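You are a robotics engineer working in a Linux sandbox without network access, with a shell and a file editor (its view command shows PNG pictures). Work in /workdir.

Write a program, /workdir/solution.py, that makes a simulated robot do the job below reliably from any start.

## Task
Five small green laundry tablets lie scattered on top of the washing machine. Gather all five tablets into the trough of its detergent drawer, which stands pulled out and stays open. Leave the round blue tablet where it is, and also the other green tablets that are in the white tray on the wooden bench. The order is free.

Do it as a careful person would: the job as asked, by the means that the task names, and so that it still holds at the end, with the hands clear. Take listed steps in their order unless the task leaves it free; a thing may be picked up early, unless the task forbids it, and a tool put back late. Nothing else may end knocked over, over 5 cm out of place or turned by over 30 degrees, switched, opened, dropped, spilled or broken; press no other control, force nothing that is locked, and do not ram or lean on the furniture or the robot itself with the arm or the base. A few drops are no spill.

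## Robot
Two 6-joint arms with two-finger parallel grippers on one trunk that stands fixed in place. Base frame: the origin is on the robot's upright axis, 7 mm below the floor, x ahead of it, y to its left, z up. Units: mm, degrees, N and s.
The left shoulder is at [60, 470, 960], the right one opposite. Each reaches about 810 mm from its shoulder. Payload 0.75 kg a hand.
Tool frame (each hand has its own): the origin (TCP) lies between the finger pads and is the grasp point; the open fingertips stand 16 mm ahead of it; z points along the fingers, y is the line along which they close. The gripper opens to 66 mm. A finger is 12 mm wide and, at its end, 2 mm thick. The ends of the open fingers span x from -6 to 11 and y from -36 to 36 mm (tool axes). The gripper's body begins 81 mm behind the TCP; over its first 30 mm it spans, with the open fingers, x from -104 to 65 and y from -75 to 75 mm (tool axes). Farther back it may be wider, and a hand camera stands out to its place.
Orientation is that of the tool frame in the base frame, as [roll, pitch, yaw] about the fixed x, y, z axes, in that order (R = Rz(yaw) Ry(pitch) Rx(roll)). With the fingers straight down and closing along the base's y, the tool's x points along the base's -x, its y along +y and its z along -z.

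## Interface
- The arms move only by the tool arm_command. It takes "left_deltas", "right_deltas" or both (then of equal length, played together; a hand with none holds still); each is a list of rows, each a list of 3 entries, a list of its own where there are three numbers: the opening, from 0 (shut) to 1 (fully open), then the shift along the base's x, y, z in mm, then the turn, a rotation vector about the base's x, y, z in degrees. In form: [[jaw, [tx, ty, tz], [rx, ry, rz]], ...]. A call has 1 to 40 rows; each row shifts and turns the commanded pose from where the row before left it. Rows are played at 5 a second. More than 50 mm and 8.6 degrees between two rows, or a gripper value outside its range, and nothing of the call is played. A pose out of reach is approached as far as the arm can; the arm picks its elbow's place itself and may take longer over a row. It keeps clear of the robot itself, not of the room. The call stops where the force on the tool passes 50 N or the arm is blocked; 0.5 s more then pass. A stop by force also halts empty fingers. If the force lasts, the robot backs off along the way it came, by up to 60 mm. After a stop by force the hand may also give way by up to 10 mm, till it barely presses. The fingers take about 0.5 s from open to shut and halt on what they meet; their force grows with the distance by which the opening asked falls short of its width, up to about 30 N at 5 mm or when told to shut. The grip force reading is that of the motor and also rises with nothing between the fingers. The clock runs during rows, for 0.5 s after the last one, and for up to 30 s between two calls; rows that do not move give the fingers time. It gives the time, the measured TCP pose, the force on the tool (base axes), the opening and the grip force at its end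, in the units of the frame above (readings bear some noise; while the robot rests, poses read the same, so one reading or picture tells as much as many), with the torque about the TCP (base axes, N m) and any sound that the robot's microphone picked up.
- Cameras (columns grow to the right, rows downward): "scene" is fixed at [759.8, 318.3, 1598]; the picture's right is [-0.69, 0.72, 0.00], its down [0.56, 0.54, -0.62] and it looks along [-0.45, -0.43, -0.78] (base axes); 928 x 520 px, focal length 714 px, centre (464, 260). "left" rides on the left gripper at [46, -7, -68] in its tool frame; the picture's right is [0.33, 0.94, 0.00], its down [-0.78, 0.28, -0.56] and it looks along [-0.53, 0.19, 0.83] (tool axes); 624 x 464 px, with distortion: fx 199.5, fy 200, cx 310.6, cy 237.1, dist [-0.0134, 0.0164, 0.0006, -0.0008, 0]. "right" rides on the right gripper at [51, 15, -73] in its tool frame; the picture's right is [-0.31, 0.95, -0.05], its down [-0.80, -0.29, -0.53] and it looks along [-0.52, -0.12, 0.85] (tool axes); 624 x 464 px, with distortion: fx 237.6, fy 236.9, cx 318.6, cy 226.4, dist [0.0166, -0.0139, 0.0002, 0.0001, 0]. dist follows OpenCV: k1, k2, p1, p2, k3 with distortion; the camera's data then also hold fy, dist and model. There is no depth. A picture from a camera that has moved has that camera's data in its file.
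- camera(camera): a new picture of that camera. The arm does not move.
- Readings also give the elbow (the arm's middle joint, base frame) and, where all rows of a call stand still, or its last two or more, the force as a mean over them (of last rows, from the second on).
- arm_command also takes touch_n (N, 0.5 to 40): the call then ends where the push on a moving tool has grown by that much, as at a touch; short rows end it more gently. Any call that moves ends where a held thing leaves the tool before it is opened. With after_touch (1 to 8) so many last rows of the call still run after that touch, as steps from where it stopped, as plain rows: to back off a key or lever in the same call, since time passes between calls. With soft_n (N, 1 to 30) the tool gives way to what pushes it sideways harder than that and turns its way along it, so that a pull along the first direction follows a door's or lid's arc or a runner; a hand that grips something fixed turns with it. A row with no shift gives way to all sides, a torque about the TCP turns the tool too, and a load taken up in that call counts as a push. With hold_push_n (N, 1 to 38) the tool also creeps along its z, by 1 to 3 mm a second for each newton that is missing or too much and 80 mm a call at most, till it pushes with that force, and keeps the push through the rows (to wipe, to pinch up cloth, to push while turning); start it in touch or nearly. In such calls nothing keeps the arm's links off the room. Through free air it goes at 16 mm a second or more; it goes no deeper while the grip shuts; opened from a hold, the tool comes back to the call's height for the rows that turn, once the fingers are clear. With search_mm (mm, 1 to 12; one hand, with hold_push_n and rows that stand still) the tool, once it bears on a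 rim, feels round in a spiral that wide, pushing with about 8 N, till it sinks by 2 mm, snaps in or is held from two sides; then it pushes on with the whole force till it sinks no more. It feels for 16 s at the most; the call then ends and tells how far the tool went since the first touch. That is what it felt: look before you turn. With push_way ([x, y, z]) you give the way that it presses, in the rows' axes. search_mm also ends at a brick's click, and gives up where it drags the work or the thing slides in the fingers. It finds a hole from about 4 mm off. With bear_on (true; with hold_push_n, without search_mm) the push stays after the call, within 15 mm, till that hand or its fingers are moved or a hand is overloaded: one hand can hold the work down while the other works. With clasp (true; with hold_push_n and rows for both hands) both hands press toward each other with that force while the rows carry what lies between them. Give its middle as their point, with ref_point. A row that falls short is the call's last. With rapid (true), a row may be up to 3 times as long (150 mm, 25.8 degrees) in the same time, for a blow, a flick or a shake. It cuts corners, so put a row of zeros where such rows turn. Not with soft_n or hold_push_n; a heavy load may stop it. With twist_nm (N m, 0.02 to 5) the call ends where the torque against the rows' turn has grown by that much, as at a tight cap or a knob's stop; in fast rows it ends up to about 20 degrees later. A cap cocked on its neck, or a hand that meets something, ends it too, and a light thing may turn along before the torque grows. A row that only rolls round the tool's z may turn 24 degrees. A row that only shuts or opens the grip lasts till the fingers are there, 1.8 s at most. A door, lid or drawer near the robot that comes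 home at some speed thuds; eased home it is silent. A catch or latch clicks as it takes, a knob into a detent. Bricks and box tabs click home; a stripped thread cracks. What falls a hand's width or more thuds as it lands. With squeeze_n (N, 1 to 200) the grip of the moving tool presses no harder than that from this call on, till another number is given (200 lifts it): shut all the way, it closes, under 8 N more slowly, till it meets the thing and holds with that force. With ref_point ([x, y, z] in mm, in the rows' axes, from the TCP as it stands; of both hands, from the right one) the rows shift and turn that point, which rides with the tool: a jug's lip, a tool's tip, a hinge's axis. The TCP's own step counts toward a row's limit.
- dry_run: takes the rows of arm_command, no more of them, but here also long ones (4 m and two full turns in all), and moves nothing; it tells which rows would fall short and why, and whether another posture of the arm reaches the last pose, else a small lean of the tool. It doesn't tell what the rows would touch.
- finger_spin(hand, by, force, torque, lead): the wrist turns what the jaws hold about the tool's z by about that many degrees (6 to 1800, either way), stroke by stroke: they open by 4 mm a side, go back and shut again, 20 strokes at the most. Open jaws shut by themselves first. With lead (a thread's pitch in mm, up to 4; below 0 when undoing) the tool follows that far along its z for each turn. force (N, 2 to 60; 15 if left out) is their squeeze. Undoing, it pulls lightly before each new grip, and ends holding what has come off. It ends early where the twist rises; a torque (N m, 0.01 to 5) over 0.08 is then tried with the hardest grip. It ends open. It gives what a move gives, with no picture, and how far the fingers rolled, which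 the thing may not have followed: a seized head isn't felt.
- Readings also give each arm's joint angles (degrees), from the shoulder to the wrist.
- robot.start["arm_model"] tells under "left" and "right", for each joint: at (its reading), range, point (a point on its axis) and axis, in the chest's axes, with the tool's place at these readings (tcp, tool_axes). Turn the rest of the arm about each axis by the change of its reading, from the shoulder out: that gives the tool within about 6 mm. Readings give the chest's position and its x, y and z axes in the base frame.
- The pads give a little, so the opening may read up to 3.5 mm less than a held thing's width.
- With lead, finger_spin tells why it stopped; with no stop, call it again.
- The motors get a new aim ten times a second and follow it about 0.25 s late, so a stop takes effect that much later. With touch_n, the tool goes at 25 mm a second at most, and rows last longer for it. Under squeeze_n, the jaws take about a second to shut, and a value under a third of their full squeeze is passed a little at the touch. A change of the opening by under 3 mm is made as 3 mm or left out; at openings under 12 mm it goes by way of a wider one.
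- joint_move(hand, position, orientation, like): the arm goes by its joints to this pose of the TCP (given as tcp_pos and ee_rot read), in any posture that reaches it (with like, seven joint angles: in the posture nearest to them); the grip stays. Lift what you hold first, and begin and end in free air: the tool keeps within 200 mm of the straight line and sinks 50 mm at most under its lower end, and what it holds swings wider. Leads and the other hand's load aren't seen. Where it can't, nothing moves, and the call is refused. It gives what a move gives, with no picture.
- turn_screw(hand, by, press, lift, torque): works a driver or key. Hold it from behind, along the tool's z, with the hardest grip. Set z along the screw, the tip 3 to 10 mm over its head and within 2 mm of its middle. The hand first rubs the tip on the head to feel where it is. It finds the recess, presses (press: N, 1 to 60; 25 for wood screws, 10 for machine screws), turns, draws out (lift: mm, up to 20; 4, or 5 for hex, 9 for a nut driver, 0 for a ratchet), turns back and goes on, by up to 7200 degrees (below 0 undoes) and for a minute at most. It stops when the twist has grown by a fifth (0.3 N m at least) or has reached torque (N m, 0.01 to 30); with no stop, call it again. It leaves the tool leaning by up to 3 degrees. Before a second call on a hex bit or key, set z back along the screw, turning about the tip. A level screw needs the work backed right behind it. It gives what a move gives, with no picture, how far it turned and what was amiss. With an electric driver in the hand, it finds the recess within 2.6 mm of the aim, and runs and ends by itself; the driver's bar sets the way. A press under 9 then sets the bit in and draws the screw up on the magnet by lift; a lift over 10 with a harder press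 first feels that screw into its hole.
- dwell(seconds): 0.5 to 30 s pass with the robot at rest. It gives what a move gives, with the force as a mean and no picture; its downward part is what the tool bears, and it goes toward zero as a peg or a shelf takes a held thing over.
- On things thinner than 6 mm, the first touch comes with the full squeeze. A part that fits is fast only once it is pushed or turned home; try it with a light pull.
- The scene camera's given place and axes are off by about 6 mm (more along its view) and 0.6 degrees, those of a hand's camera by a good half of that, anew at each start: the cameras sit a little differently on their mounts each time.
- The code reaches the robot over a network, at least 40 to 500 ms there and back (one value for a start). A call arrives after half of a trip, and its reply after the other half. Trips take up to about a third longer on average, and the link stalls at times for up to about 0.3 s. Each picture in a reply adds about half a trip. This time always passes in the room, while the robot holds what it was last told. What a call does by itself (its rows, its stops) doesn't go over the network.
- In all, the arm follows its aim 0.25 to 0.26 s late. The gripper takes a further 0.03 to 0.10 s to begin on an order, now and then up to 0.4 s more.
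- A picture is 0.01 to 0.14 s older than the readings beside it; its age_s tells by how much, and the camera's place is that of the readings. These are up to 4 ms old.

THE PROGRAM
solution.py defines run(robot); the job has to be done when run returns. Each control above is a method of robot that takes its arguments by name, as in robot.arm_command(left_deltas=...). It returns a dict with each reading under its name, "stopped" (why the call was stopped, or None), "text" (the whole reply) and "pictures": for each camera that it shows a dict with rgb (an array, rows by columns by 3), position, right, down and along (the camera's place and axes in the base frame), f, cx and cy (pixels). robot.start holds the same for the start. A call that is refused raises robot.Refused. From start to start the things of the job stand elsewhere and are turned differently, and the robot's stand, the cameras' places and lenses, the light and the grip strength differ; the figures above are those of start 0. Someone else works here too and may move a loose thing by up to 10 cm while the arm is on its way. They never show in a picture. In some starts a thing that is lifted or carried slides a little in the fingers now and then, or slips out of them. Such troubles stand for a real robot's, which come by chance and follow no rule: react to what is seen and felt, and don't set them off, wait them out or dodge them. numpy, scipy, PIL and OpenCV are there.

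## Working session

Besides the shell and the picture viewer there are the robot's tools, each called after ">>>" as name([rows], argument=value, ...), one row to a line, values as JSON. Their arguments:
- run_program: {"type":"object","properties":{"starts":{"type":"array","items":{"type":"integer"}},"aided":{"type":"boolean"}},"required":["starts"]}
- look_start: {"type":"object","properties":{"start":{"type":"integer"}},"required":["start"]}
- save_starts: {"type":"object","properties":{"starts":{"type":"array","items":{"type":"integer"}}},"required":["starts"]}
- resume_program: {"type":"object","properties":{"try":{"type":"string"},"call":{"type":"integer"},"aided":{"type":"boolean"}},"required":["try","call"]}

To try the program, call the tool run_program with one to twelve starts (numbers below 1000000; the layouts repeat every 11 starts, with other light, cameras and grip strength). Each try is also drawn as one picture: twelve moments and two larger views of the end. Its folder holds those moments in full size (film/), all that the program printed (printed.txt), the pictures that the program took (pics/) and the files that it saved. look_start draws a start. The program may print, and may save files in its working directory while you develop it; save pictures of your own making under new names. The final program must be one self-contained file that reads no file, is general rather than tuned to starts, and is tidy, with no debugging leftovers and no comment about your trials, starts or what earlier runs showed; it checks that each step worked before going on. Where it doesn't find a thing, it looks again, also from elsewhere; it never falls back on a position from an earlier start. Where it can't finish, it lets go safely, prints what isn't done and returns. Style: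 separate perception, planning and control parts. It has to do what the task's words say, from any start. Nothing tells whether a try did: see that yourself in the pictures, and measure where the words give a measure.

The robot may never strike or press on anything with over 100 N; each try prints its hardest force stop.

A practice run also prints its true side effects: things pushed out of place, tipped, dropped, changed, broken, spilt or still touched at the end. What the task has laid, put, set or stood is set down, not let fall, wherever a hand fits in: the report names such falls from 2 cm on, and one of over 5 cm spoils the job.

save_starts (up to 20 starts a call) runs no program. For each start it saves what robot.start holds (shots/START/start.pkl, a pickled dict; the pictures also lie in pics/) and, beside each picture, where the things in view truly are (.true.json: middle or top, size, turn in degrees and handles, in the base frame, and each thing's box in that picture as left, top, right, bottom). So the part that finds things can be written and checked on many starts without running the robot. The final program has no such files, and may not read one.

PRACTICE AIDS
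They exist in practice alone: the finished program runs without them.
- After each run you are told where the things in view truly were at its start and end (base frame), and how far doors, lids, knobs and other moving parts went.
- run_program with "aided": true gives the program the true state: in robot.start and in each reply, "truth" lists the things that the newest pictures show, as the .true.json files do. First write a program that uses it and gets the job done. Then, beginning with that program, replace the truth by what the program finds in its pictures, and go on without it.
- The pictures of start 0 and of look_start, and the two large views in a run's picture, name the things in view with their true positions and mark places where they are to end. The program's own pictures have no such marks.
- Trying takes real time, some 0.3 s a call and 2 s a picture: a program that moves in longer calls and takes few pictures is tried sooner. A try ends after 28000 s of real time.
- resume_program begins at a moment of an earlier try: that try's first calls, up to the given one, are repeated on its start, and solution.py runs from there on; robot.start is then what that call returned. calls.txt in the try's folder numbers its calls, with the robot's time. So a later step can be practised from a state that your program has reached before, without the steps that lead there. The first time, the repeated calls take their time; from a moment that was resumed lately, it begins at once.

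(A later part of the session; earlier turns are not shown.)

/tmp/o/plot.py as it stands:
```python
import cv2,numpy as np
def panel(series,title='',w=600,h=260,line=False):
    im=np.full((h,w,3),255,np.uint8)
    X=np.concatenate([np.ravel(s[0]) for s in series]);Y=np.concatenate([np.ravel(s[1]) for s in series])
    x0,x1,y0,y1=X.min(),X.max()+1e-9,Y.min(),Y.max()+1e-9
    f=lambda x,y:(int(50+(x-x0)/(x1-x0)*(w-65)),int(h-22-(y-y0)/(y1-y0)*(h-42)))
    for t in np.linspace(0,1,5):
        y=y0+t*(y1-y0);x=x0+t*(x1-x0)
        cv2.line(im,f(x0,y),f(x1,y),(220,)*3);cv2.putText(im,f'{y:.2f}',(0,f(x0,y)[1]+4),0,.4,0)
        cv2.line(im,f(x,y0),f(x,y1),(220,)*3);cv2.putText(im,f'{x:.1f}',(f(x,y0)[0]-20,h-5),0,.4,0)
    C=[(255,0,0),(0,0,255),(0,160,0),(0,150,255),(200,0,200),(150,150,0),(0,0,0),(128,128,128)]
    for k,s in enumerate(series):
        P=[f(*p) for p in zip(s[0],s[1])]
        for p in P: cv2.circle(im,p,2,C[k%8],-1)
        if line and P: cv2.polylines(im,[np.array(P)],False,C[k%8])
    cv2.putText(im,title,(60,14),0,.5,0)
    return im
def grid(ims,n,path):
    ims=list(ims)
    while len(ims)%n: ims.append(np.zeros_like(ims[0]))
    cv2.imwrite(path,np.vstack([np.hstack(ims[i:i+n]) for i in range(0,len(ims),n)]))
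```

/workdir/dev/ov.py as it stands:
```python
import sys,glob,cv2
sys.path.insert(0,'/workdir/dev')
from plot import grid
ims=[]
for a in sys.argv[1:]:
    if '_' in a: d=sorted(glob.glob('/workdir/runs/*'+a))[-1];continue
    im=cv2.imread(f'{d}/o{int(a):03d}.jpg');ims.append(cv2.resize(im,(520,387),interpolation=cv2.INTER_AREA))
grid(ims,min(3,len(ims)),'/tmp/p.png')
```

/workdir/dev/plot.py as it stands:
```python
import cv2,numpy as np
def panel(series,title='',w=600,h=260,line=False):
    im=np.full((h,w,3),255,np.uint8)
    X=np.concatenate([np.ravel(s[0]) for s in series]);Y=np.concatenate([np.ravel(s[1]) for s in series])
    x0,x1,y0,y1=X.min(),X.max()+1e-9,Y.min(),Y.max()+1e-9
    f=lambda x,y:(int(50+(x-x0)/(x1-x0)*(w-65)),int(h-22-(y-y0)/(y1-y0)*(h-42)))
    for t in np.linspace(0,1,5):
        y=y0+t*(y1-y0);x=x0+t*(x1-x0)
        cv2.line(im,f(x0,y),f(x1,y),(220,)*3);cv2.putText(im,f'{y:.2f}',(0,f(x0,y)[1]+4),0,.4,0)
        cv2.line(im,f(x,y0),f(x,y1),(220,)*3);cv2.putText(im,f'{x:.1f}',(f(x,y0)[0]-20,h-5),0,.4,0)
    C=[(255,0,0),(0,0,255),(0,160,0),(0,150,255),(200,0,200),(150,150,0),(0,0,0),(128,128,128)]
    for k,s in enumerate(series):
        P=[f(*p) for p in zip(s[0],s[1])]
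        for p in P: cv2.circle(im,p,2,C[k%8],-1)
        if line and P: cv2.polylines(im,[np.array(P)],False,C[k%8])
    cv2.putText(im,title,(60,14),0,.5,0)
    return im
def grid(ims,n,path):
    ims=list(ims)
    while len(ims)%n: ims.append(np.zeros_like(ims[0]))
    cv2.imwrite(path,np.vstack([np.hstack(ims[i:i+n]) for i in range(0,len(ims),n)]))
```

```bash
cd /workdir && grep -iE 'look' runs/020_start4107/log.txt | awk '{printf "%s%s:%s/%s ",$1,substr($3,1,1),substr($4,4),$5}'; echo; python dev/ov.py 020_start4107 3 8 93 108 13 139
```

```text
3s:71/z0.5 6l:64/z2.0 8l:58/z1.3 10l:52/z0.6 11s:70/z0.3 13l:63/z0.7 18l:69/z0.4 29l:64/z2.0 30s:70/z0.3 34r:73/z1.1 36r:66/z1.1 38r:71/z1.0 40r:64/z0.6 43r:61/z0.8 52r:72/z1.3 53s:68/z0.3 57l:41/z1.1 60l:42/z0.7 70l:45/z1.0 71s:72/z0.1 75r:77/z0.6 79r:68/z0.6 88r:74/z0.6 89s:70/z0.2 93l:52/z1.4 96l:50/z1.4 97s:70/z0.3 99l:60/z1.2 101l:57/z1.1 103l:51/z1.2 105l:42/z0.8 108l:39/z0.9 117l:51/z2.0 118s:73/z0.2 122r:79/z0.1 125r:72/z0.5 134r:72/z0.6 135s:69/z0.2 139l:50/z1.3 142l:50/z1.3 143s:70/z0.2 147r:72/z0.6 154r:70/z0.6 165r:71/z0.8 166s:69/z0.2 170l:59/z0.6 172l:59/z1.2 174l:54/z1.0 176l:77/z0.7 179l:66/z0.9 189l:70/z2.2 190s:73/z0.3 192l:41/z0.8 195l:71/z1.3 199l:73/z0.9 200s:70/z0.6 202l:62/z0.6 206l:55/z0.2 215l:73/z0.9 216s:72/z0.3 218l:56/z1.1 
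```

View /tmp/p.png

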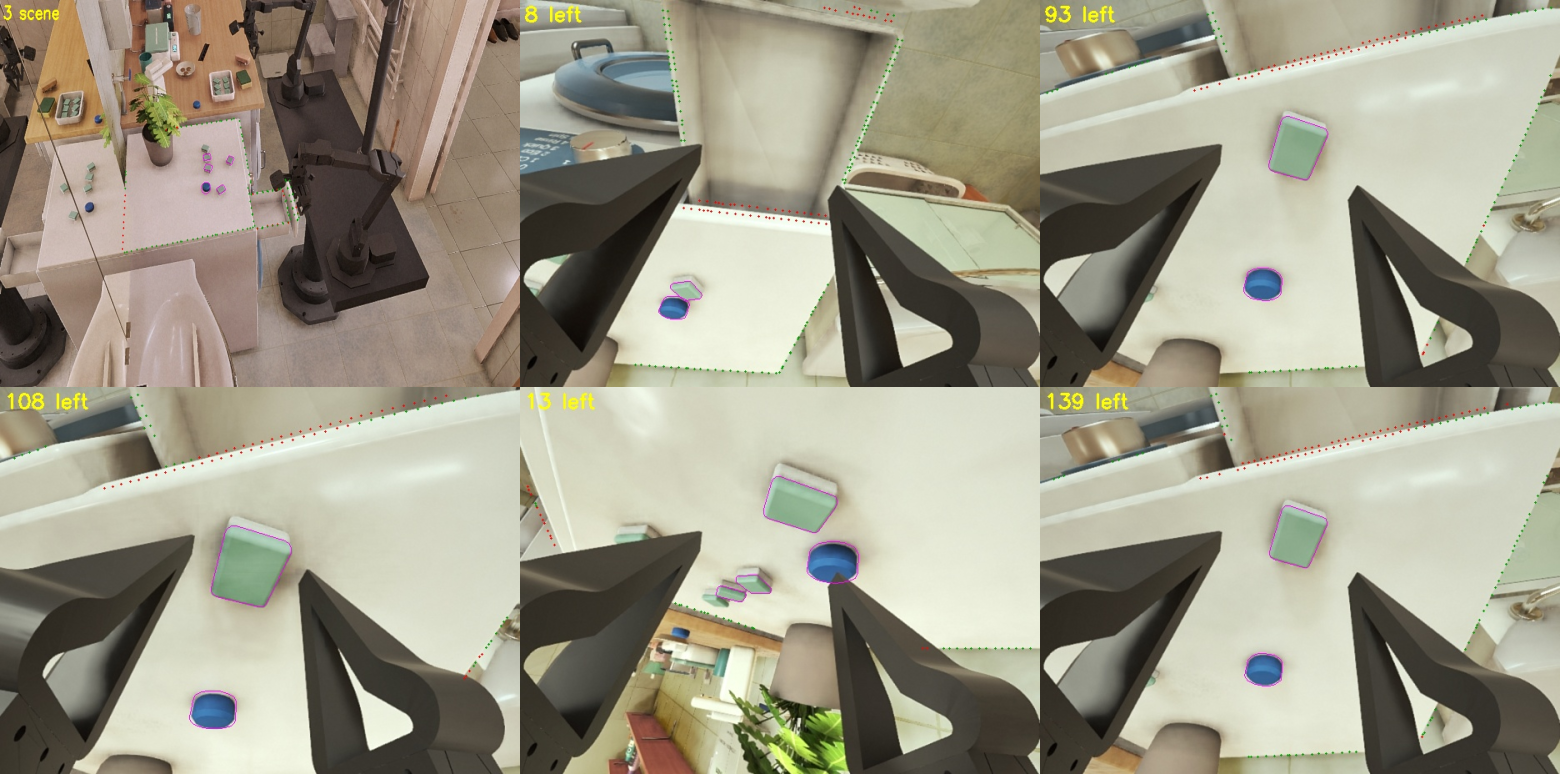

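```bash
cd /workdir && wc -l src/*.py && cat src/f_job.py
```

```text
  249 src/a_geometry.py
  425 src/b_pictures.py
  313 src/c_world.py
  186 src/d_planning.py
  120 src/e_control.py
  318 src/f_job.py
 1611 total
# ======================================================================================
# The job
# ======================================================================================

HOVER = 45.0                # the hand looks at a tablet from this far over its grasp
CARRY = 36.0                # a carried tablet is this far over the top
TRAVEL = 65.0               # an empty hand is at least this far over the top
GATE = 35.0                 # the way between the top and the drawer turns this far behind the top's edge
STEEPEST_FOR_DRAWER = 35    # a tablet taken at more of a slant is first moved nearer
TRIES_PER_PLACE, TRIES_IN_ALL = 4, 30


class Job:
    """The arm nearer to the drawer fills it; the other one hands over the tablets beyond its reach."""

    def __init__(self, robot):
        self.robot = robot
        self.arms = [Arm(robot, hand) for hand in HANDS]
        self.world = self.filler = self.helper = None
        self.active = None      # the one arm that is away from its rest
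        self.load = None
        self.surveyed = set()
        self.failures = []      # places where an attempt has failed

    # ---------------------------------------------------------------- moving

    def pose(self, arm):
        return self.world.hand_pose(arm.chain, arm.joints)

    def go(self, arm, *poses, step=24.0, **limits):
        arm.reach([self.world.reading_for(arm.chain, pose) for pose in poses], step, **limits)

    def rise(self, arm):
        pose = self.pose(arm)
        if pose[2, 3] < TRAVEL - 10:
            self.go(arm, shifted(pose, UP * (TRAVEL - pose[2, 3])), step=12.0)

    def rest(self):
        """Draw the active arm back to its own side, high over the work."""
        if self.active:
            self.rise(self.active)
            self.active.reach([plan_rest(self.active.chain)], step=35.0)
            self.active = None

    def use(self, arm):
        """Clear the way for an arm, and see that it has its bearings."""
        if arm is not self.active:
            self.rest()
            arm.swing_to(plan_rest(arm.chain))
            self.active = arm
        if arm not in self.surveyed:
            self.survey(arm)
            self.surveyed.add(arm)

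    # ---------------------------------------------------------------- looking

    def scene_picture(self):
        return Picture(self.robot.camera(camera="scene")["pictures"]["scene"])

    def look(self, arm):
        """Learn from the hand's camera. Gives how well its picture fits, or 0 if it doesn't."""
        picture = arm.picture()
        agreement = self.world.see_from_hand(picture, arm.chain, arm.joints)  # DEV
        show(self, arm.hand, agreement)  # DEV
        return agreement  # DEV
        return self.world.see_from_hand(picture, arm.chain, arm.joints)

    def look_from(self, arm, place, twist):
        arm.jaw = JAW_SPAN
        self.go(arm, plan_look(self.world, arm.chain, place, twist))
        return self.look(arm)

    def find_mount(self, arm):
        """Measure how the camera sits on a hand; its dark fingers have to show against something light."""
        mount = measure_mount(Picture(self.robot.start["pictures"][arm.hand]), arm.stated_mount)
        for inward in (350, 200, 50):
            if mount is None:
                arm.swing_to(plan_rest(arm.chain, inward))
                mount = measure_mount(arm.picture(), arm.stated_mount)
        arm.swing_to(plan_rest(arm.chain))
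        return arm.stated_mount if mount is None else mount

    def outlooks(self):
        """Pictures that may show the machine; those from a hand come with the arm's chain and joints."""
        yield self.scene_picture(), None
        for inward, arm in itertools.product((350, 200, 480), self.arms):
            arm.swing_to(plan_rest(arm.chain, inward))
            taken = [(self.scene_picture(), None), (arm.picture(), (arm.chain, arm.joints))]
            arm.swing_to(plan_rest(arm.chain))
            yield from taken

    def find_machine(self):
        mounts = {arm.hand: self.find_mount(arm) for arm in self.arms}
        for picture, hand in self.outlooks():
            for stand in search_machine(picture):
                world = World(stand, mounts)
                if (world.see_from_hand(picture, *hand) if hand else world.see_scene(picture)) > 0.56:
                    trough = apply(world.machine, (-world.opening / 2, 0, FLOOR))
                    self.filler, self.helper = sorted(self.arms, key=lambda arm: length(arm.chain.shoulder - trough))
                    self.world = world
                    show(self, "scene", 1)  # DEV
                    return True
        return False

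    def survey(self, arm):
        """Look at the machine's front from several poses, to learn the errors of an arm's readings."""
        good = 0
        for place, twist in plan_survey(self.world, arm.chain, over_drawer=arm is self.filler):
            good += self.look_from(arm, place, twist) > 0.48
            if good == 3:
                return
        if not good:
            raise Miss(f"the {arm.hand} hand's camera doesn't find the machine")

    def failures_at(self, tablet):
        return sum(length(tablet.centre - place) < 20 for place in self.failures)

    def waiting(self):
        """The tablets on the top that are still worth a try, in the order in which to try them."""
        tablets = [tablet for tablet in self.world.tablets(False) if self.failures_at(tablet) < TRIES_PER_PLACE]
        return sorted(tablets, key=lambda tablet: length(tablet.centre) + 150 * self.failures_at(tablet))

    def find_again(self, tablet, within):
        """The tablet on the top that now lies nearest to where this one did."""
        near = [other for other in self.world.tablets(False) if length(other.centre - tablet.centre) < within]
        if not near:
            raise Miss("the tablet is no longer where it was")
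        return min(near, key=lambda other: length(other.centre - tablet.centre))

    def search(self):
        """Look into the drawer and over the top, till a tablet turns up on it or all show in the drawer."""
        for place, twist in plan_search(self.world):
            if self.waiting() or self.world.counted >= TABLET_COUNT:
                return
            position = apply(self.world.machine, place)
            arm = self.filler if place[0] < 0 else min(self.arms, key=lambda a: length(a.chain.shoulder - position))
            self.use(arm)
            self.look_from(arm, place, twist)

    # ---------------------------------------------------------------- handling

    def check_grip(self, arm):
        if not self.load.grasp.fits(arm.width):
            raise Miss("the tablet has slipped")

    def approach(self, arm, tablet):
        """Hover over a tablet, following it if it has been moved. Gives it as last seen, and its grasp."""
        arm.jaw, near = JAW_SPAN, None
        for _ in range(6):
            tablet = self.find_again(tablet, 120)
            grasp = plan_grasp(self.world, arm.chain, tablet, self.failures_at(tablet), near)
            if grasp is None:
                raise Miss(f"the {arm.hand} hand can't get at the tablet")
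            hover = shifted(grasp.pose, UP * HOVER)
            if near is not None and np.all(length(np.array(difference(hover, near))) < (20, 15)):
                return tablet, grasp
            self.go(arm, hover)
            if not self.look(arm):
                self.surveyed.discard(arm)
                raise Miss(f"the {arm.hand} hand has lost its bearings")
            near = self.pose(arm)
        raise Miss("the tablet's place stays uncertain")

    def pick(self, arm, tablet):
        tablet, grasp = self.approach(arm, tablet)
        log("grasp", arm.hand, grasp.pose, "m", grasp.merit, "w", grasp.width)  # DEV
        arm.jaw = grasp.opening
        self.go(arm, shifted(grasp.pose, UP * 22), step=8.0, tolerance=3.0)
        self.go(arm, grasp.pose, step=6.0, tolerance=2.0, blocked=9.0)
        self.look(arm)
        hand, tablet = self.pose(arm), self.find_again(tablet, 7)
        # The closing fingers centre the tablet and turn it square.
        yaw = heading(tablet.foot[:3, 0])
        foot = inverse(hand) @ upright(*tablet.foot[:3, 3], yaw - wrap(yaw - heading(hand[:3, 1]), 90))
        log("  at", hand, "foot", foot[:3, 3])  # DEV
        foot[1, 3] = 0
        self.load = Load(replace(tablet, foot=foot), grasp)
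        self.world.things.remove(tablet)
        arm.set_jaw(0)
        log("  width", arm.width)  # DEV
        if not grasp.fits(arm.width):
            self.load = None
            arm.set_jaw(grasp.opening)
            raise Miss("the fingers didn't close on the tablet")
        self.go(arm, shifted(hand, UP * CARRY), step=10.0)
        self.check_grip(arm)
        self.load.tablet = locate_held(arm.picture(), self.pose(arm), self.world.mounts[arm.hand], self.load.tablet)
        log("  slid", *difference(self.load.tablet.foot, foot))  # DEV

    def set_down(self, arm, way, pose, blocked):
        """Carry the load along a way, lower it to a pose and let go."""
        log("down", arm.hand, pose)  # DEV
        self.go(arm, *way, shifted(pose, UP * 30), step=16.0, tolerance=2.5, blocked=max(blocked, 15.0))
        self.check_grip(arm)
        self.go(arm, pose, step=6.0, blocked=blocked)
        self.check_grip(arm)
        self.release(arm)

    def release(self, arm):
        log("  at", self.pose(arm))  # DEV
        foot = self.pose(arm) @ self.load.tablet.foot
        foot = upright(*foot[:2, 3], FLOOR if foot[2, 3] < RIM else 0.0, heading(foot[:3, 0]))
        self.world.things.append(replace(self.load.tablet, foot=foot, blur=8))
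        opening, self.load = max(arm.width, self.load.grasp.width - 1) + RELEASE_GAP, None
        arm.set_jaw(opening)
        self.rise(arm)

    def deposit(self, arm):
        pose = plan_deposit(self.world, arm.chain, self.load, max(1, TABLET_COUNT - len(self.world.tablets(True))))
        if pose is None:
            raise Miss("there is no room for the hand in the drawer")
        # The way leads over the top and then along the drawer, never over the floor.
        over = shifted(pose, UP * (CARRY - FLOOR))
        gate = frame((GATE, 0.5 * over[1, 3], over[2, 3]), over[:3, :3])
        self.set_down(arm, [gate, over], pose, blocked=18.0)

    def relay(self, arm):
        pose = plan_relay(self.world, arm.chain, self.load, self.filler.chain)
        if pose is None:
            raise Miss("there is no free place on the top")
        self.set_down(arm, [shifted(pose, UP * CARRY)], pose, blocked=10.0)

    def choose(self):
        """The next tablet and the arm for it. One that is hemmed in waits till its neighbours are gone."""
        options = []
        for tablet in self.waiting():
            direct, other = (plan_grasp(self.world, arm.chain, tablet) for arm in (self.filler, self.helper))
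            if direct and direct.tilt <= STEEPEST_FOR_DRAWER and direct.merit > 0:
                return tablet, self.filler
            options += [(grasp.merit if grasp else -np.inf, tablet, arm)
                        for grasp, arm in ((direct, self.filler), (other, self.helper))]
            if max(merit for merit, _, _ in options) > 2:
                break
        return max(options, key=lambda option: option[0])[1:]

    def advance(self, arm, tablet):
        """Bring a tablet into the drawer or nearer to it, and look at the result."""
        self.use(arm)
        self.pick(arm, tablet)
        if arm is self.filler and self.load.grasp.tilt <= STEEPEST_FOR_DRAWER + 5:
            self.deposit(arm)
        else:
            self.relay(arm)
        arm.set_jaw(JAW_SPAN)
        self.look(arm)

    def let_go(self, arm):
        """Lift the hand clear; a tablet that it still holds is put back where it was taken."""
        self.rise(arm)
        arm.swing_to(arm.command)
        if self.load and arm.width > TABLET.min() / 2:
            here, origin = self.pose(arm), self.load.grasp.pose
            gate = shifted(here, (max(0.0, GATE - here[0, 3]), 0, 0))
            self.go(arm, gate, shifted(origin, UP * CARRY), step=16.0)
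            self.go(arm, origin, step=6.0, blocked=np.inf)
            self.release(arm)
            self.surveyed.discard(arm)
        self.load = None
        arm.set_jaw(JAW_SPAN)

    # ---------------------------------------------------------------- the whole

    def work(self):
        """Move tablets till none is left that could be moved. After a miss, look how things lie and go on."""
        missed = False
        for _ in range(TRIES_IN_ALL):
            tablet = None
            try:
                if not (self.world or self.find_machine()):
                    return
                if missed and self.active:
                    self.let_go(self.active)
                    self.look(self.active)
                missed = False
                if not self.surveyed:
                    self.use(self.filler)
                self.world.see_scene(self.scene_picture())
                show(self, "scene", 1)  # DEV
                self.search()
                if not self.waiting():
                    return
                tablet, arm = self.choose()
                self.advance(arm, tablet)
            except (Miss, self.robot.Refused) as miss:
                print("A step didn't work:", miss)
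                log("Miss", str(miss))  # DEV
                missed = True
                if tablet:
                    self.failures.append(tablet.centre)

    def withdraw(self):
        """End with empty hands, away from the work."""
        for _ in range(3):
            try:
                if self.load:
                    self.let_go(self.active)
                self.rest()
                return
            except (Miss, self.robot.Refused) as miss:
                print("The hand didn't get clear:", miss)

    def report(self):
        if self.world is None:
            return "Not done: the washing machine's open drawer wasn't found, so no tablet was moved."
        inside, left = max(self.world.counted, len(self.world.tablets(True))), len(self.world.tablets(False))
        if inside >= TABLET_COUNT and not left:
            return "Done: all five tablets lie in the detergent drawer."
        return (f"Not done: {inside} tablets were seen in the drawer, {left} couldn't be taken from the top "
                f"and {max(0, TABLET_COUNT - inside - left)} weren't found.")


def run(robot):
    job = Job(robot)
    try:
        job.work()
    finally:
        job.withdraw()
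    print(job.report())
```

```bash
cd /workdir && cat build.py && cat dev/ed.py && ls dev && ls -d */ && ls runs 2>/dev/null | tail -15
```

```text
import glob,sys
t='\n\n'.join(open(f).read() for f in sorted(glob.glob('/workdir/src/*.py')))
if 'final' in sys.argv: t=''.join(l for l in t.splitlines(True) if not l.rstrip().endswith('# DEV'))
else: t+=open('/workdir/dev/hooks.py').read()
compile(t,'s','exec');open('/workdir/solution.py','w').write(t);print(t.count('\n'),'lines')
def sub(f,a,b):
    t=open(f).read();assert t.count(a)==1,(f,a,t.count(a));open(f,'w').write(t.replace(a,b))
def cut(f,a,b,new):
    t=open(f).read();i=t.index(a);j=t.index(b,i) if b else len(t);open(f,'w').write(t[:i]+new+t[j:])
A,B,C,D,E,F=['/workdir/src/'+n+'.py' for n in ('a_geometry','b_pictures','c_world','d_planning','e_control','f_job')]
band.py
c1.py
c2.py
c3.py
c9.py
cal.pkl
carve.py
carve2.py
dn.sh
ds
ds.py
e1.py
ed.py
faults.py
final_a.py
fit1.pkl
fr.py
frames.pkl
h1.py
h2.py
h3.py
hooks.py
keys.txt
kin0.py
lib.py
m1.py
m2.py
m3.py
miss.npy
mk_frames.py
mv.py
ov.py
p1.py
p2.py
plot.py
r1.py
r2.py
ref.pkl
s1.py
s2.py
s3.py
s4.py
s5.py
sweep.py
t1.py
t2.py
t3.py
t4.py
tr.py
dev/
old/
pics/
runs/
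shots/
src/
start0/
016_start725904
016_start77215
016_start839267
016_start951386
019_start4107
020_start110002
020_start220005
020_start330007
020_start4107
020_start440008
020_start5500
020_start550009
020_start66001
020_start660010
020_start725904
```

```bash
cd /workdir && cat src/a_geometry.py src/c_world.py
```

```text
"""Gather the five laundry tablets from the washing machine's top into its detergent drawer.

Units are mm and degrees. The machine's frame has its origin on the front edge of the top, over the
middle of the drawer: x runs into the machine, y to the robot's left, z up.
"""
import itertools
from dataclasses import dataclass, replace

import cv2
import numpy as np
from scipy import ndimage
from scipy.spatial.transform import Rotation

# ======================================================================================
# Shapes and geometry
# ======================================================================================

HANDS = ("left", "right")
TABLET_COUNT = 5
TABLET = np.array([36.0, 28.0, 17.0])
GREEN_LAYER = 8.0           # the upper part of a tablet is green, the rest white
TABLET_BEVEL = 3.4
BLUE_TABLET = np.array([40.0, 40.0, 18.0])

TOP_HEIGHT = 864.0          # the machine's nominal height; the true one is measured
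TOP_DEPTH, TOP_LEFT, TOP_RIGHT = 580.0, 104.0, -492.0
FASCIA = 18.5               # the control panel and the drawer's front stand out this far
PANEL_HALF, PANEL_TOP, PANEL_FOOT = 104.0, -5.0, -110.0
TROUGH_HALF, TROUGH_FRONT, TROUGH_WALL = 81.7, 17.0, 3.3
RIM, FLOOR = -36.3, -99.0

JAW_SPAN = 66.0
TIP = 16.0                  # the fingertips stand this far ahead of the TCP
UP = np.array([0.0, 0.0, 1.0])


def turn(vector):
    """Rotation matrix of a rotation vector."""
    return cv2.Rodrigues(np.radians(np.asarray(vector, float)))[0]


def turn_vector(matrix):
    return Rotation.from_matrix(matrix[:3, :3]).as_rotvec(degrees=True)


def frame(position=(0, 0, 0), rotation=np.eye(3)):
    pose = np.eye(4)
    pose[:3, :3], pose[:3, 3] = rotation, position
    return pose


def upright(x, y, z, yaw):
    return frame((x, y, z), turn(UP * yaw))


def nudge(six):
    """Frame of a small shift and turn."""
    return frame(six[:3], turn(six[3:]))


def shifted(pose, offset):
    return frame(pose[:3, 3] + offset, pose[:3, :3])


def inverse(pose):
    return frame(-pose[:3, :3].T @ pose[:3, 3], pose[:3, :3].T)


def apply(pose, points):
    return np.asarray(points) @ pose[:3, :3].T + pose[:3, 3]


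def difference(to, start):
    """Shift and rotation vector that lead from one pose to another."""
    return to[:3, 3] - start[:3, 3], turn_vector(to[:3, :3] @ start[:3, :3].T)


def between(start, end, share):
    shift, vector = difference(end, start)
    return frame(start[:3, 3] + share * shift, turn(share * vector) @ start[:3, :3])


def length(vector):
    return np.linalg.norm(vector, axis=-1)


def unit(vector):
    return vector / np.maximum(length(vector), 1e-9)[..., None]


def heading(vector):
    return float(np.degrees(np.arctan2(vector[1], vector[0])))


def wrap(angle, period=360.0):
    return (angle + period / 2) % period - period / 2


def lattice(*axes):
    return np.array(list(itertools.product(*axes)), float)


def tool_axes(azimuth, tilt=0.0, roll=0.0):
    """Fingers that point down, swung forward toward an azimuth by tilt and sideways by roll."""
    return turn(UP * azimuth) @ turn((roll, 0, 0)) @ turn((0, -tilt, 0)) @ np.diag([-1.0, 1.0, -1.0])


def machine_boxes(opening):
    """The solid parts of the machine and its drawer, as lower and upper corners."""
    front, outer, foot = TROUGH_FRONT - opening, TROUGH_HALF + TROUGH_WALL, FLOOR - 5
    return np.array([
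        [(0, TOP_RIGHT, -850), (TOP_DEPTH, TOP_LEFT, 0)],
        [(-FASCIA, TOP_RIGHT, PANEL_FOOT), (0, -PANEL_HALF - 2, PANEL_TOP)],
        [(-FASCIA - opening, -PANEL_HALF, PANEL_FOOT), (-1 - opening, PANEL_HALF, PANEL_TOP)],
        [(front - TROUGH_WALL, -outer, foot), (front, outer, RIM)],
        [(front, -outer, foot), (0, -TROUGH_HALF, RIM)],
        [(front, TROUGH_HALF, foot), (0, outer, RIM)],
        [(front, -outer, foot), (0, outer, FLOOR)]], float)


def in_sight(eye, points, opening):
    """Which points the machine and its drawer don't hide from an eye."""
    boxes = machine_boxes(opening)
    boxes[:3] += [[0.5, 2, 2], [-2, -2, -4]]
    rays = unit(eye - points)[:, None, None] + 1e-9
    reach = (boxes[None] - points[:, None, None]) / rays
    enter, leave = reach.min(axis=2).max(axis=2), reach.max(axis=2).min(axis=2)
    return ~((leave > np.maximum(enter, 5.0)) & (enter < length(eye - points)[:, None])).any(axis=1)


FACES = [turn(vector) for vector in ((0, 0, 0), (180, 0, 0), (90, 0, 0), (0, 90, 0))]
WHITE_SIDE_UP = 1


@dataclass(eq=False)
class Thing:
    """A green tablet on one of its FACES, or the blue one. foot is the middle of its underside."""
    foot: np.ndarray
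    face: int = 0
    blue: bool = False
    blur: float = 0.0       # how far off its place may be

    @property
    def size(self):
        return BLUE_TABLET if self.blue else np.abs(FACES[self.face] @ TABLET)

    @property
    def body(self):
        return self.foot @ frame(UP * self.size[2] / 2, FACES[self.face])

    @property
    def centre(self):
        return self.body[:3, 3]

    @property
    def in_drawer(self):
        return self.foot[2, 3] < RIM

    def gap(self, points):
        """Distance of points from the thing; below zero inside it."""
        local = apply(inverse(self.foot), points)
        if self.blue:
            return depth_or_gap(np.stack([length(local[..., :2]), local[..., 2]], axis=-1) - self.size[1:] * (0.5, 1))
        local[..., :2] = np.abs(local[..., :2])
        return depth_or_gap(local - self.size * (0.5, 0.5, 1))


def depth_or_gap(excess):
    """Signed distance from a box, given how far a point lies beyond it along each axis."""
    return length(np.maximum(excess, 0)) + np.minimum(excess.max(axis=-1), 0)


class Chain:
    """Kinematics of one arm."""

    JOINTS = [0, 1, 3, 4, 5, 6]

    def __init__(self, start, hand):
        self.hand, model = hand, start["arm_model"][hand]
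        chest = frame(start["chest position"], np.array(start["chest axes"]).T)
        self.zero = np.array(model["at"])[self.JOINTS]
        self.limits = np.array(model["range"])[self.JOINTS]
        self.points = apply(chest, model["point"])[self.JOINTS]
        self.axes = unit(np.array(model["axis"])[self.JOINTS]) @ chest[:3, :3].T
        axes = Rotation.from_matrix(np.array(model["tool_axes"]).T).as_matrix()
        self.tool = chest @ frame(model["tcp"], axes)
        self.shoulder, elbow, wrist = self.points[[1, 2, 4]]
        self.span = length(elbow - self.shoulder) + length(wrist - elbow)
        self.wrist_in_tool = apply(inverse(self.tool), wrist)

    def links(self, joints):
        """The tool's pose, and a point and the axis of each joint."""
        pose, points, axes = np.eye(4), [], []
        for point, axis, angle in zip(self.points, self.axes, joints - self.zero):
            points.append(apply(pose, point))
            axes.append(pose[:3, :3] @ axis)
            rotation = turn(axis * angle)
            pose = pose @ frame(point - rotation @ point, rotation)
        return pose @ self.tool, np.array(points), np.array(axes)

    def pose(self, joints):
        return self.links(joints)[0]

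    def twist(self, pose):
        """How far the hand is turned about the upright, from looking straight away from the shoulder."""
        return wrap(heading(pose[:3, 1]) - 90 - heading(pose[:3, 3] - self.shoulder))

    def seed(self, goal):
        """Joint angles with the elbow up and the fingers down that face a goal."""
        joints = np.array([0.0, 25.0, 65.0, 0.0, 75.0, 0.0])
        joints[0] = wrap(heading(goal[:3, 3] - self.shoulder) - heading(self.pose(joints)[:3, 3] - self.shoulder))
        joints[5] = self.twist(goal)
        joints[[0, 5]] *= np.sign(self.links(joints)[2][[0, 5], 2])
        return joints

    def solve(self, goal):
        """Joint angles that give a pose, or come closest to it."""
        joints = self.seed(goal)
        for _ in range(40):
            pose, points, axes = self.links(joints)
            error = np.concatenate(difference(goal, pose))
            if np.abs(error).max() < 0.005:
                break
            jacobian = np.hstack([np.radians(np.cross(axes, pose[:3, 3] - points)), axes]).T
            step = np.linalg.solve(jacobian.T @ jacobian + 1e-3 * np.eye(6), jacobian.T @ error)
            joints += step * min(1.0, 15.0 / np.abs(step).max())
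        return joints

    def slack(self, pose):
        """How much farther the wrist could go from the shoulder."""
        return self.span - length(apply(pose, self.wrist_in_tool) - self.shoulder)

    def within_reach(self, pose, slack=6.0):
        """The pose, drawn toward the shoulder as far as it takes to keep the elbow bent."""
        inward = unit((self.shoulder - apply(pose, self.wrist_in_tool)) * (1, 1, 0))
        return shifted(pose, inward * max(0.0, slack - self.slack(pose)))

    def load(self, joints):
        """Rough torque of the arm's own weight on each joint, in N m."""
        pose, points, axes = self.links(joints)
        lumps = [(1, (points[1] + points[2]) / 2, 8.0), (2, (points[2] + points[4]) / 2, 7.5),
                 (5, apply(pose, (-15, 0, -125)), 8.0)]
        torque = np.zeros(6)
        for last, place, weight in lumps:
            arms = np.cross((place - points[:last + 1]) / 1000, -weight * UP)
            torque[:last + 1] += np.sum(arms * axes[:last + 1], axis=1)
        return torque


# ======================================================================================
# Perception: one estimate of the machine, the cameras and the tablets from all pictures
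# ======================================================================================

def jacobian_of(function, x):
    here = function(x)
    return here, np.column_stack([(function(x + 0.01 * axis) - here) / 0.01 for axis in np.eye(len(x))])


def robust_fit(residuals, start, spread, rounds):
    """Gauss-Newton steps that discount outliers; the unknowns are zero, give or take their spread.

    Gives the unknowns and their covariance.
    """
    x, prior = np.array(start, float), np.diag(1 / np.square(spread))
    for _ in range(rounds):
        here, jacobian = jacobian_of(residuals, x)
        weighted = jacobian.T / (1 + here ** 2 / 4)
        covariance = np.linalg.inv(weighted @ jacobian + prior)
        x -= covariance @ (weighted @ here + prior @ x)
    return x, covariance


def measure_mount(picture, stated):
    """Correct the stated pose of a camera on its hand by the open fingers that it sees; None if it doesn't."""
    outline = match_fingers(picture, stated)
    if outline is None:
        return None
    error, _ = robust_fit(lambda x: outline.misfit(picture, stated @ nudge(x), np.eye(4)),
                          np.zeros(6), (2.5, 2.5, 4, 0.25, 0.25, 0.25), 8)
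    return stated @ nudge(error)


def locate_held(picture, hand, mount, tablet):
    """A held tablet, given in the tool's frame, after it has slid or tipped between the fingers."""
    colours = Colours(picture, hand @ mount)

    def slid(x):
        return replace(tablet, foot=nudge((x[0], 0, x[1], 0, x[2], 0)) @ tablet.foot)

    slide = np.zeros(3)
    for reach in (10, 6, 3):
        outline = match_outline(picture, colours, mount, slid(slide).body, reach)
        if outline and outline.share > 0.3:
            slide, _ = robust_fit(lambda x: 0.2 * outline.misfit(picture, mount, slid(x).body), slide, (4, 2, 4), 3)
    return slid(slide)


class Alignment:
    """Fits one picture to the machine's edges and the tablets' outlines.

    The unknowns z are the view's error and the opening's, scaled to a spread of 1 by their prior.
    Tablets whose places are known already serve as landmarks that tell parallel edges apart.
    """

    LINE_ERROR, LANDMARK_ERROR = 0.7, 2.5

    def __init__(self, picture, view, opening, covariance, hidden, known):
        self.picture, self.hidden = picture, hidden
        self.colours = Colours(picture, view)
        self.prior, self.root = (view, opening), np.linalg.cholesky(covariance)
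        self.z, self.covariance = np.zeros(7), np.eye(7)
        self.landmarks = [thing.centre for thing in known if thing.blur < 8 and not thing.in_drawer]
        self.things = []
        turn_spread = np.sqrt(np.linalg.eigvalsh(covariance[3:6, 3:6])[-1])
        self.doubt = np.radians(turn_spread) * picture.focal[0] + 0.2 * np.sqrt(np.trace(covariance[:3, :3]))

    def state(self, z=None):
        error = self.root @ (self.z if z is None else z)
        return self.prior[0] @ nudge(error[:6]), self.prior[1] + error[6]

    def run(self, search):
        starts = self.search_views() if search and self.doubt > 3 else [self.z]
        self.z = starts[0]
        if self.landmarks:
            self.find_things()
        self.move_to(max(map(self.descend, starts), key=lambda pair: pair[0])[1])
        self.find_things()
        for sigma in (1.5, 1.2, 1.0):
            self.refine(sigma)

    def descend(self, z):
        """Fit from one start, coarse to fine. Gives the merit of the result, and the result."""
        self.move_to(z)
        for sigma in (8, 6, 4, 3, 2):
            if sigma < 2 + self.doubt:
                self.refine(sigma)
        self.search_opening()
        self.refine(1.5)
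        strays = np.array([length(thing.centre - self.landmark(thing)) for thing in self.things]) / self.LANDMARK_ERROR
        merit = np.sum(self.closeness() - 0.3) + np.nansum(4 / (1 + strays ** 2 / 4)) - 0.5 * self.z @ self.z
        return merit, self.z

    def find_things(self):
        view, opening = self.state()
        self.things = [thing for mask, blue in ((self.colours.green, False), (self.colours.blue, True))
                       for thing in find_things(self.picture, view, mask, opening, blue)]

    def lacks(self, thing):
        """Whether the picture plainly shows the place of a thing to be empty."""
        if thing.face == WHITE_SIDE_UP:     # too little of its green shows for that
            return False
        picture, (view, opening) = self.picture, self.state()
        points = apply(thing.body, lattice((-10, 0, 10), (-8, 0, 8), (TABLET[2] / 2,)))
        pixels, ray = picture.project(view, points), view[:3, 3] - thing.centre
        plain = (picture.holds(pixels, 6) & (picture.sample(picture.shaded, pixels) < 0.1)
                 & in_sight(view[:3, 3], points, opening))
        coloured = picture.sample(self.colours.blue if thing.blue else self.colours.green, pixels) > 0.5
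        near_enough = length(ray) < 300 or not thing.in_drawer
        return near_enough and unit(ray)[2] > 0.35 and np.mean(plain & ~coloured) > 0.6

    def landmark(self, thing):
        """The known place that a thing in the picture corresponds to, or NaN."""
        near = [place for place in self.landmarks if length(place - thing.centre) < 20 + self.doubt]
        return min(near, key=lambda place: length(place - thing.centre), default=np.full(3, np.nan))

    def move_to(self, z, fitted=()):
        """Change the view. Things that aren't among the fitted ones keep their place in the picture."""
        old_view, view, fitted = self.state()[0], self.state(z)[0], dict(fitted)

        def follow(thing):
            place = self.picture.on_plane(view, self.picture.project(old_view, thing.centre), thing.centre[2])[0]
            return replace(thing, foot=shifted(thing.foot, np.nan_to_num(place - thing.centre)))

        self.z, self.things = z, [fitted.get(thing) or follow(thing) for thing in self.things]

    def search_views(self, count=6):
        """Try views from all over the prior and keep those whose edges and landmarks fall on the picture's."""
        view, opening = self.prior
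        maps = np.where(self.hidden > 0, 0, self.picture.edge_maps(7) - 0.25)
        coloured = cv2.GaussianBlur(np.float32(self.colours.green | self.colours.blue), (0, 0), 4)
        edges = machine_edges(12.0)
        points = edges.at(opening)
        keep = in_sight(view[:3, 3], points, opening) & ~(edges.slides & (points[:, 0] > -12))
        points, ways, landmarks = points[keep], edges.ways[keep], np.reshape(self.landmarks, (-1, 3))
        weights = np.minimum(2.0, 350 / length(points - view[:3, 3]))
        random = np.random.default_rng(0)

        def merit(z):
            trial, _ = self.state(z)
            pixels = self.picture.project(trial, points)
            support = self.picture.edge_support(maps, pixels, self.picture.project(trial, points + ways) - pixels)
            hits = self.picture.sample(coloured, self.picture.project(trial, landmarks))
            return np.nansum(weights * support) + 3 * hits.sum() - 0.25 * z @ z

        def around(z, spread, number):
            trials = z + spread * random.normal(size=(number, 7)) * (np.arange(7) < 6)
            return sorted([z, *trials], key=merit, reverse=True)

        rough = sorted((around(z, 0.5, 60)[0] for z in around(self.z, 1.6, 2500)[:20]), key=merit, reverse=True)
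        return [around(z, 0.25, 100)[0] for z in rough[:count]]

    def search_opening(self):
        """The drawer's front has several parallel edges: choose the opening that fits most of them."""
        steps = np.arange(-3.0, 3.01, min(3.0, 1.0 / self.root[6, 6]))
        trials = [np.append(self.z[:6], step) for step in steps]
        self.z = max(trials, key=lambda z: np.sum(self.closeness(z) - 0.3) - 0.5 * z[6] ** 2)

    def closeness(self, z=None):
        """For each point of the edges in view, how well the picture bears it out (0 to 1)."""
        matches = match_edges(self.picture, *self.state(z), 4, self.hidden)
        return np.max(np.sqrt(matches.weights) * np.exp(-matches.offsets ** 2 / 4), axis=1, initial=0)

    def agreement(self, presumed):
        """The mean closeness; with few edges in view it tends to the presumed value."""
        closeness = self.closeness()
        return (closeness.sum() + 25 * presumed) / (len(closeness) + 25) if length(self.z) < 9 else 0.0

    def refine(self, sigma):
        """Match edges and outlines within about sigma pixels, and move the model onto them."""
        picture, (view, opening) = self.picture, self.state()
        matches = match_edges(picture, view, opening, int(2.5 * sigma) + 1, self.hidden)
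        edges = matches.edges
        weights = matches.weights * np.exp(-matches.offsets ** 2 / (2 * sigma ** 2))
        total = weights.sum(axis=1)
        targets = np.sum(weights * matches.offsets, axis=1) / (total + 1e-9)
        trust = (0.4 / sigma) ** 2 * total / (total + 0.15)
        # The points of one rounded edge err together, the more so the nearer it is.
        shared = self.LINE_ERROR * picture.focal[0] / length(edges.at(opening) - view[:3, 3])
        trust /= 1 + np.bincount(edges.lines, trust)[edges.lines] * shared ** 2
        outlines = {thing: match_outline(picture, self.colours, view, thing.body, 2 * min(sigma, 2))
                    for thing in self.things if not (thing.blue or thing.face)}
        outlines = {thing: outline for thing, outline in outlines.items() if outline and outline.share > 0.4}
        landmarks = [self.landmark(thing) for thing in outlines]

        def moved(x):
            return [replace(thing, foot=thing.foot @ upright(dx, dy, 0, yaw))
                    for thing, (dx, dy, yaw) in zip(outlines, x[7:].reshape(-1, 3))]

        def residuals(x):
            trial, slide = self.state(x[:7])
            across = np.sum((picture.project(trial, edges.at(slide)) - matches.pixels) * matches.normals, axis=1)
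            parts = [np.sqrt(trust) * (across - targets)]
            for thing, outline, landmark in zip(moved(x), outlines.values(), landmarks):
                parts.append(0.5 / min(sigma, 2) * outline.misfit(picture, trial, thing.body))
                parts.append((thing.centre - landmark)[:2] / self.LANDMARK_ERROR)
            return np.nan_to_num(np.concatenate(parts))

        x, covariance = robust_fit(residuals, np.append(self.z, np.zeros(3 * len(outlines))),
                                   [1] * 7 + [15] * (3 * len(outlines)), 2)
        self.covariance = covariance[:7, :7]
        self.move_to(x[:7], zip(outlines, moved(x)))


class World:
    """A Kalman filter for the machine's stand and the errors of cameras and joints, and a list of things."""

    STAND, OPENING, SCENE = slice(0, 4), 4, slice(5, 11)
    ARM = {"left": slice(11, 35), "right": slice(35, 59)}
    # Of one arm: joint offsets, their yield under load, a shift and turn of its base, and of its hand.
    ARM_SPREAD = np.array([0.6, 0.4, 0.4, 2.0, 1.5, 1.5] + [0.04] * 6 + [4] * 3 + [0.6] * 3 + [1.5] * 3 + [0.4] * 3)
    PICTURE_SPREAD = np.array([0.8, 0.8, 0.8, 0.2, 0.2, 0.2, 0.8])

    def __init__(self, stand, mounts):
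        x, y, yaw, opening = stand
        self.x = np.append([x, y, TOP_HEIGHT, yaw, opening], np.zeros(54))
        spread = np.concatenate([[15, 15, 9, 1.5, 12], [6, 6, 10, 0.5, 0.5, 0.5], self.ARM_SPREAD, self.ARM_SPREAD])
        self.covariance = np.diag(spread ** 2)
        self.mounts = mounts
        self.things = []
        self.counted = 0        # the most tablets that one picture has shown in the drawer

    @property
    def machine(self):
        return upright(*self.x[self.STAND])

    @property
    def opening(self):
        return self.x[self.OPENING]

    def tablets(self, in_drawer):
        return [thing for thing in self.things if not thing.blue and thing.in_drawer == in_drawer]

    def hand_pose(self, chain, joints, x=None):
        """Where the hand truly is, in the machine's frame, at these joint readings."""
        x = self.x if x is None else x
        errors = x[self.ARM[chain.hand]]
        pose = chain.pose(joints + errors[:6] + errors[6:12] * chain.load(joints))
        pose = frame(pose[:3, 3] + errors[12:15], turn(errors[15:18]) @ pose[:3, :3])
        return inverse(upright(*x[self.STAND])) @ pose @ nudge(errors[18:])

    def reading_for(self, chain, goal):
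        """The pose that the arm has to read for the hand to be at a goal in the machine's frame."""
        reading = self.machine @ goal
        for _ in range(3):
            joints = chain.solve(chain.within_reach(reading))
            reading = chain.pose(joints) @ inverse(self.hand_pose(chain, joints)) @ goal
        return reading

    def see_scene(self, picture):
        def view_at(x):
            return inverse(upright(*x[self.STAND])) @ picture.stated @ nudge(x[self.SCENE])
        hidden = cv2.erode(picture.dark.astype(np.float32), np.ones((7, 7)))
        return self.absorb(picture, view_at, hidden, search=False)

    def see_from_hand(self, picture, chain, joints):
        def view_at(x):
            return self.hand_pose(chain, joints, x) @ self.mounts[chain.hand]
        hidden = cv2.dilate(picture.shaded, np.ones((5, 5)))
        doubt = np.zeros(len(self.x))
        doubt[self.ARM[chain.hand]], doubt[self.OPENING] = self.ARM_SPREAD, 15
        return (self.absorb(picture, view_at, hidden, search=True)
                or self.absorb(picture, view_at, hidden, search=True, doubt=doubt))

    def absorb(self, picture, view_at, hidden, search, doubt=0.0):
        """Learn from a picture. Gives how well it fits the model, or 0 if it doesn't.

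        With doubt, what was learnt before may be overturned, but only by a picture with many edges.
        """
        view = view_at(self.x)

        def measured(x):
            return np.concatenate([*difference(inverse(view) @ view_at(x), np.eye(4)), [x[self.OPENING]]])

        _, jacobian = jacobian_of(measured, self.x)
        covariance = self.covariance + np.eye(len(self.x)) * doubt ** 2
        expected = jacobian @ covariance @ jacobian.T + np.diag(self.PICTURE_SPREAD ** 2)
        fit = Alignment(picture, view, self.opening, expected, hidden, self.things)
        fit.run(search)
        self.fit = fit  # DEV
        agreement = fit.agreement(presumed=-0.3 if np.any(doubt) else 0.65)
        if agreement < 0.4:
            return 0.0
        gain = covariance @ jacobian.T @ np.linalg.inv(fit.root).T
        self.x = self.x + gain @ fit.z
        self.covariance = covariance - gain @ (np.eye(7) - fit.covariance) @ gain.T
        self.remember(fit)
        return agreement

    def remember(self, fit):
        """Merge what a picture shows into the list, and forget what it shows to be gone."""
        eye = fit.state()[0][:3, 3]
        fresh, unmatched, kept = list(fit.things), list(self.things), []
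        self.counted = max(self.counted, sum(thing.in_drawer and not thing.blue for thing in fresh))
        pairs = sorted(itertools.product(unmatched, fresh), key=lambda pair: length(pair[0].centre - pair[1].centre))
        for old, new in pairs:
            same = old.blue == new.blue and length(old.centre - new.centre) < 14 + old.blur + new.blur
            if same and old in unmatched and new in fresh:
                unmatched.remove(old)
                fresh.remove(new)
                kept.append(new if new.blur < old.blur + 3 else old)
        for old in unmatched:
            displaced = any(other.in_drawer == old.in_drawer and other.gap(old.centre) < 10 for other in kept + fresh)
            if not displaced and not fit.lacks(old):
                kept.append(old)

        def hides_one_below(new):
            """A tablet in the trough that peeps over the top's edge looks like one on that edge."""
            ray = unit(new.centre - eye)
            return not new.in_drawer and new.centre[0] < 40 and any(
                old.in_drawer and length(np.cross(old.centre - new.centre, ray)) < 25 for old in kept)

        self.things = kept + [new for new in fresh if new.blur < 25 and not hides_one_below(new)]
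```

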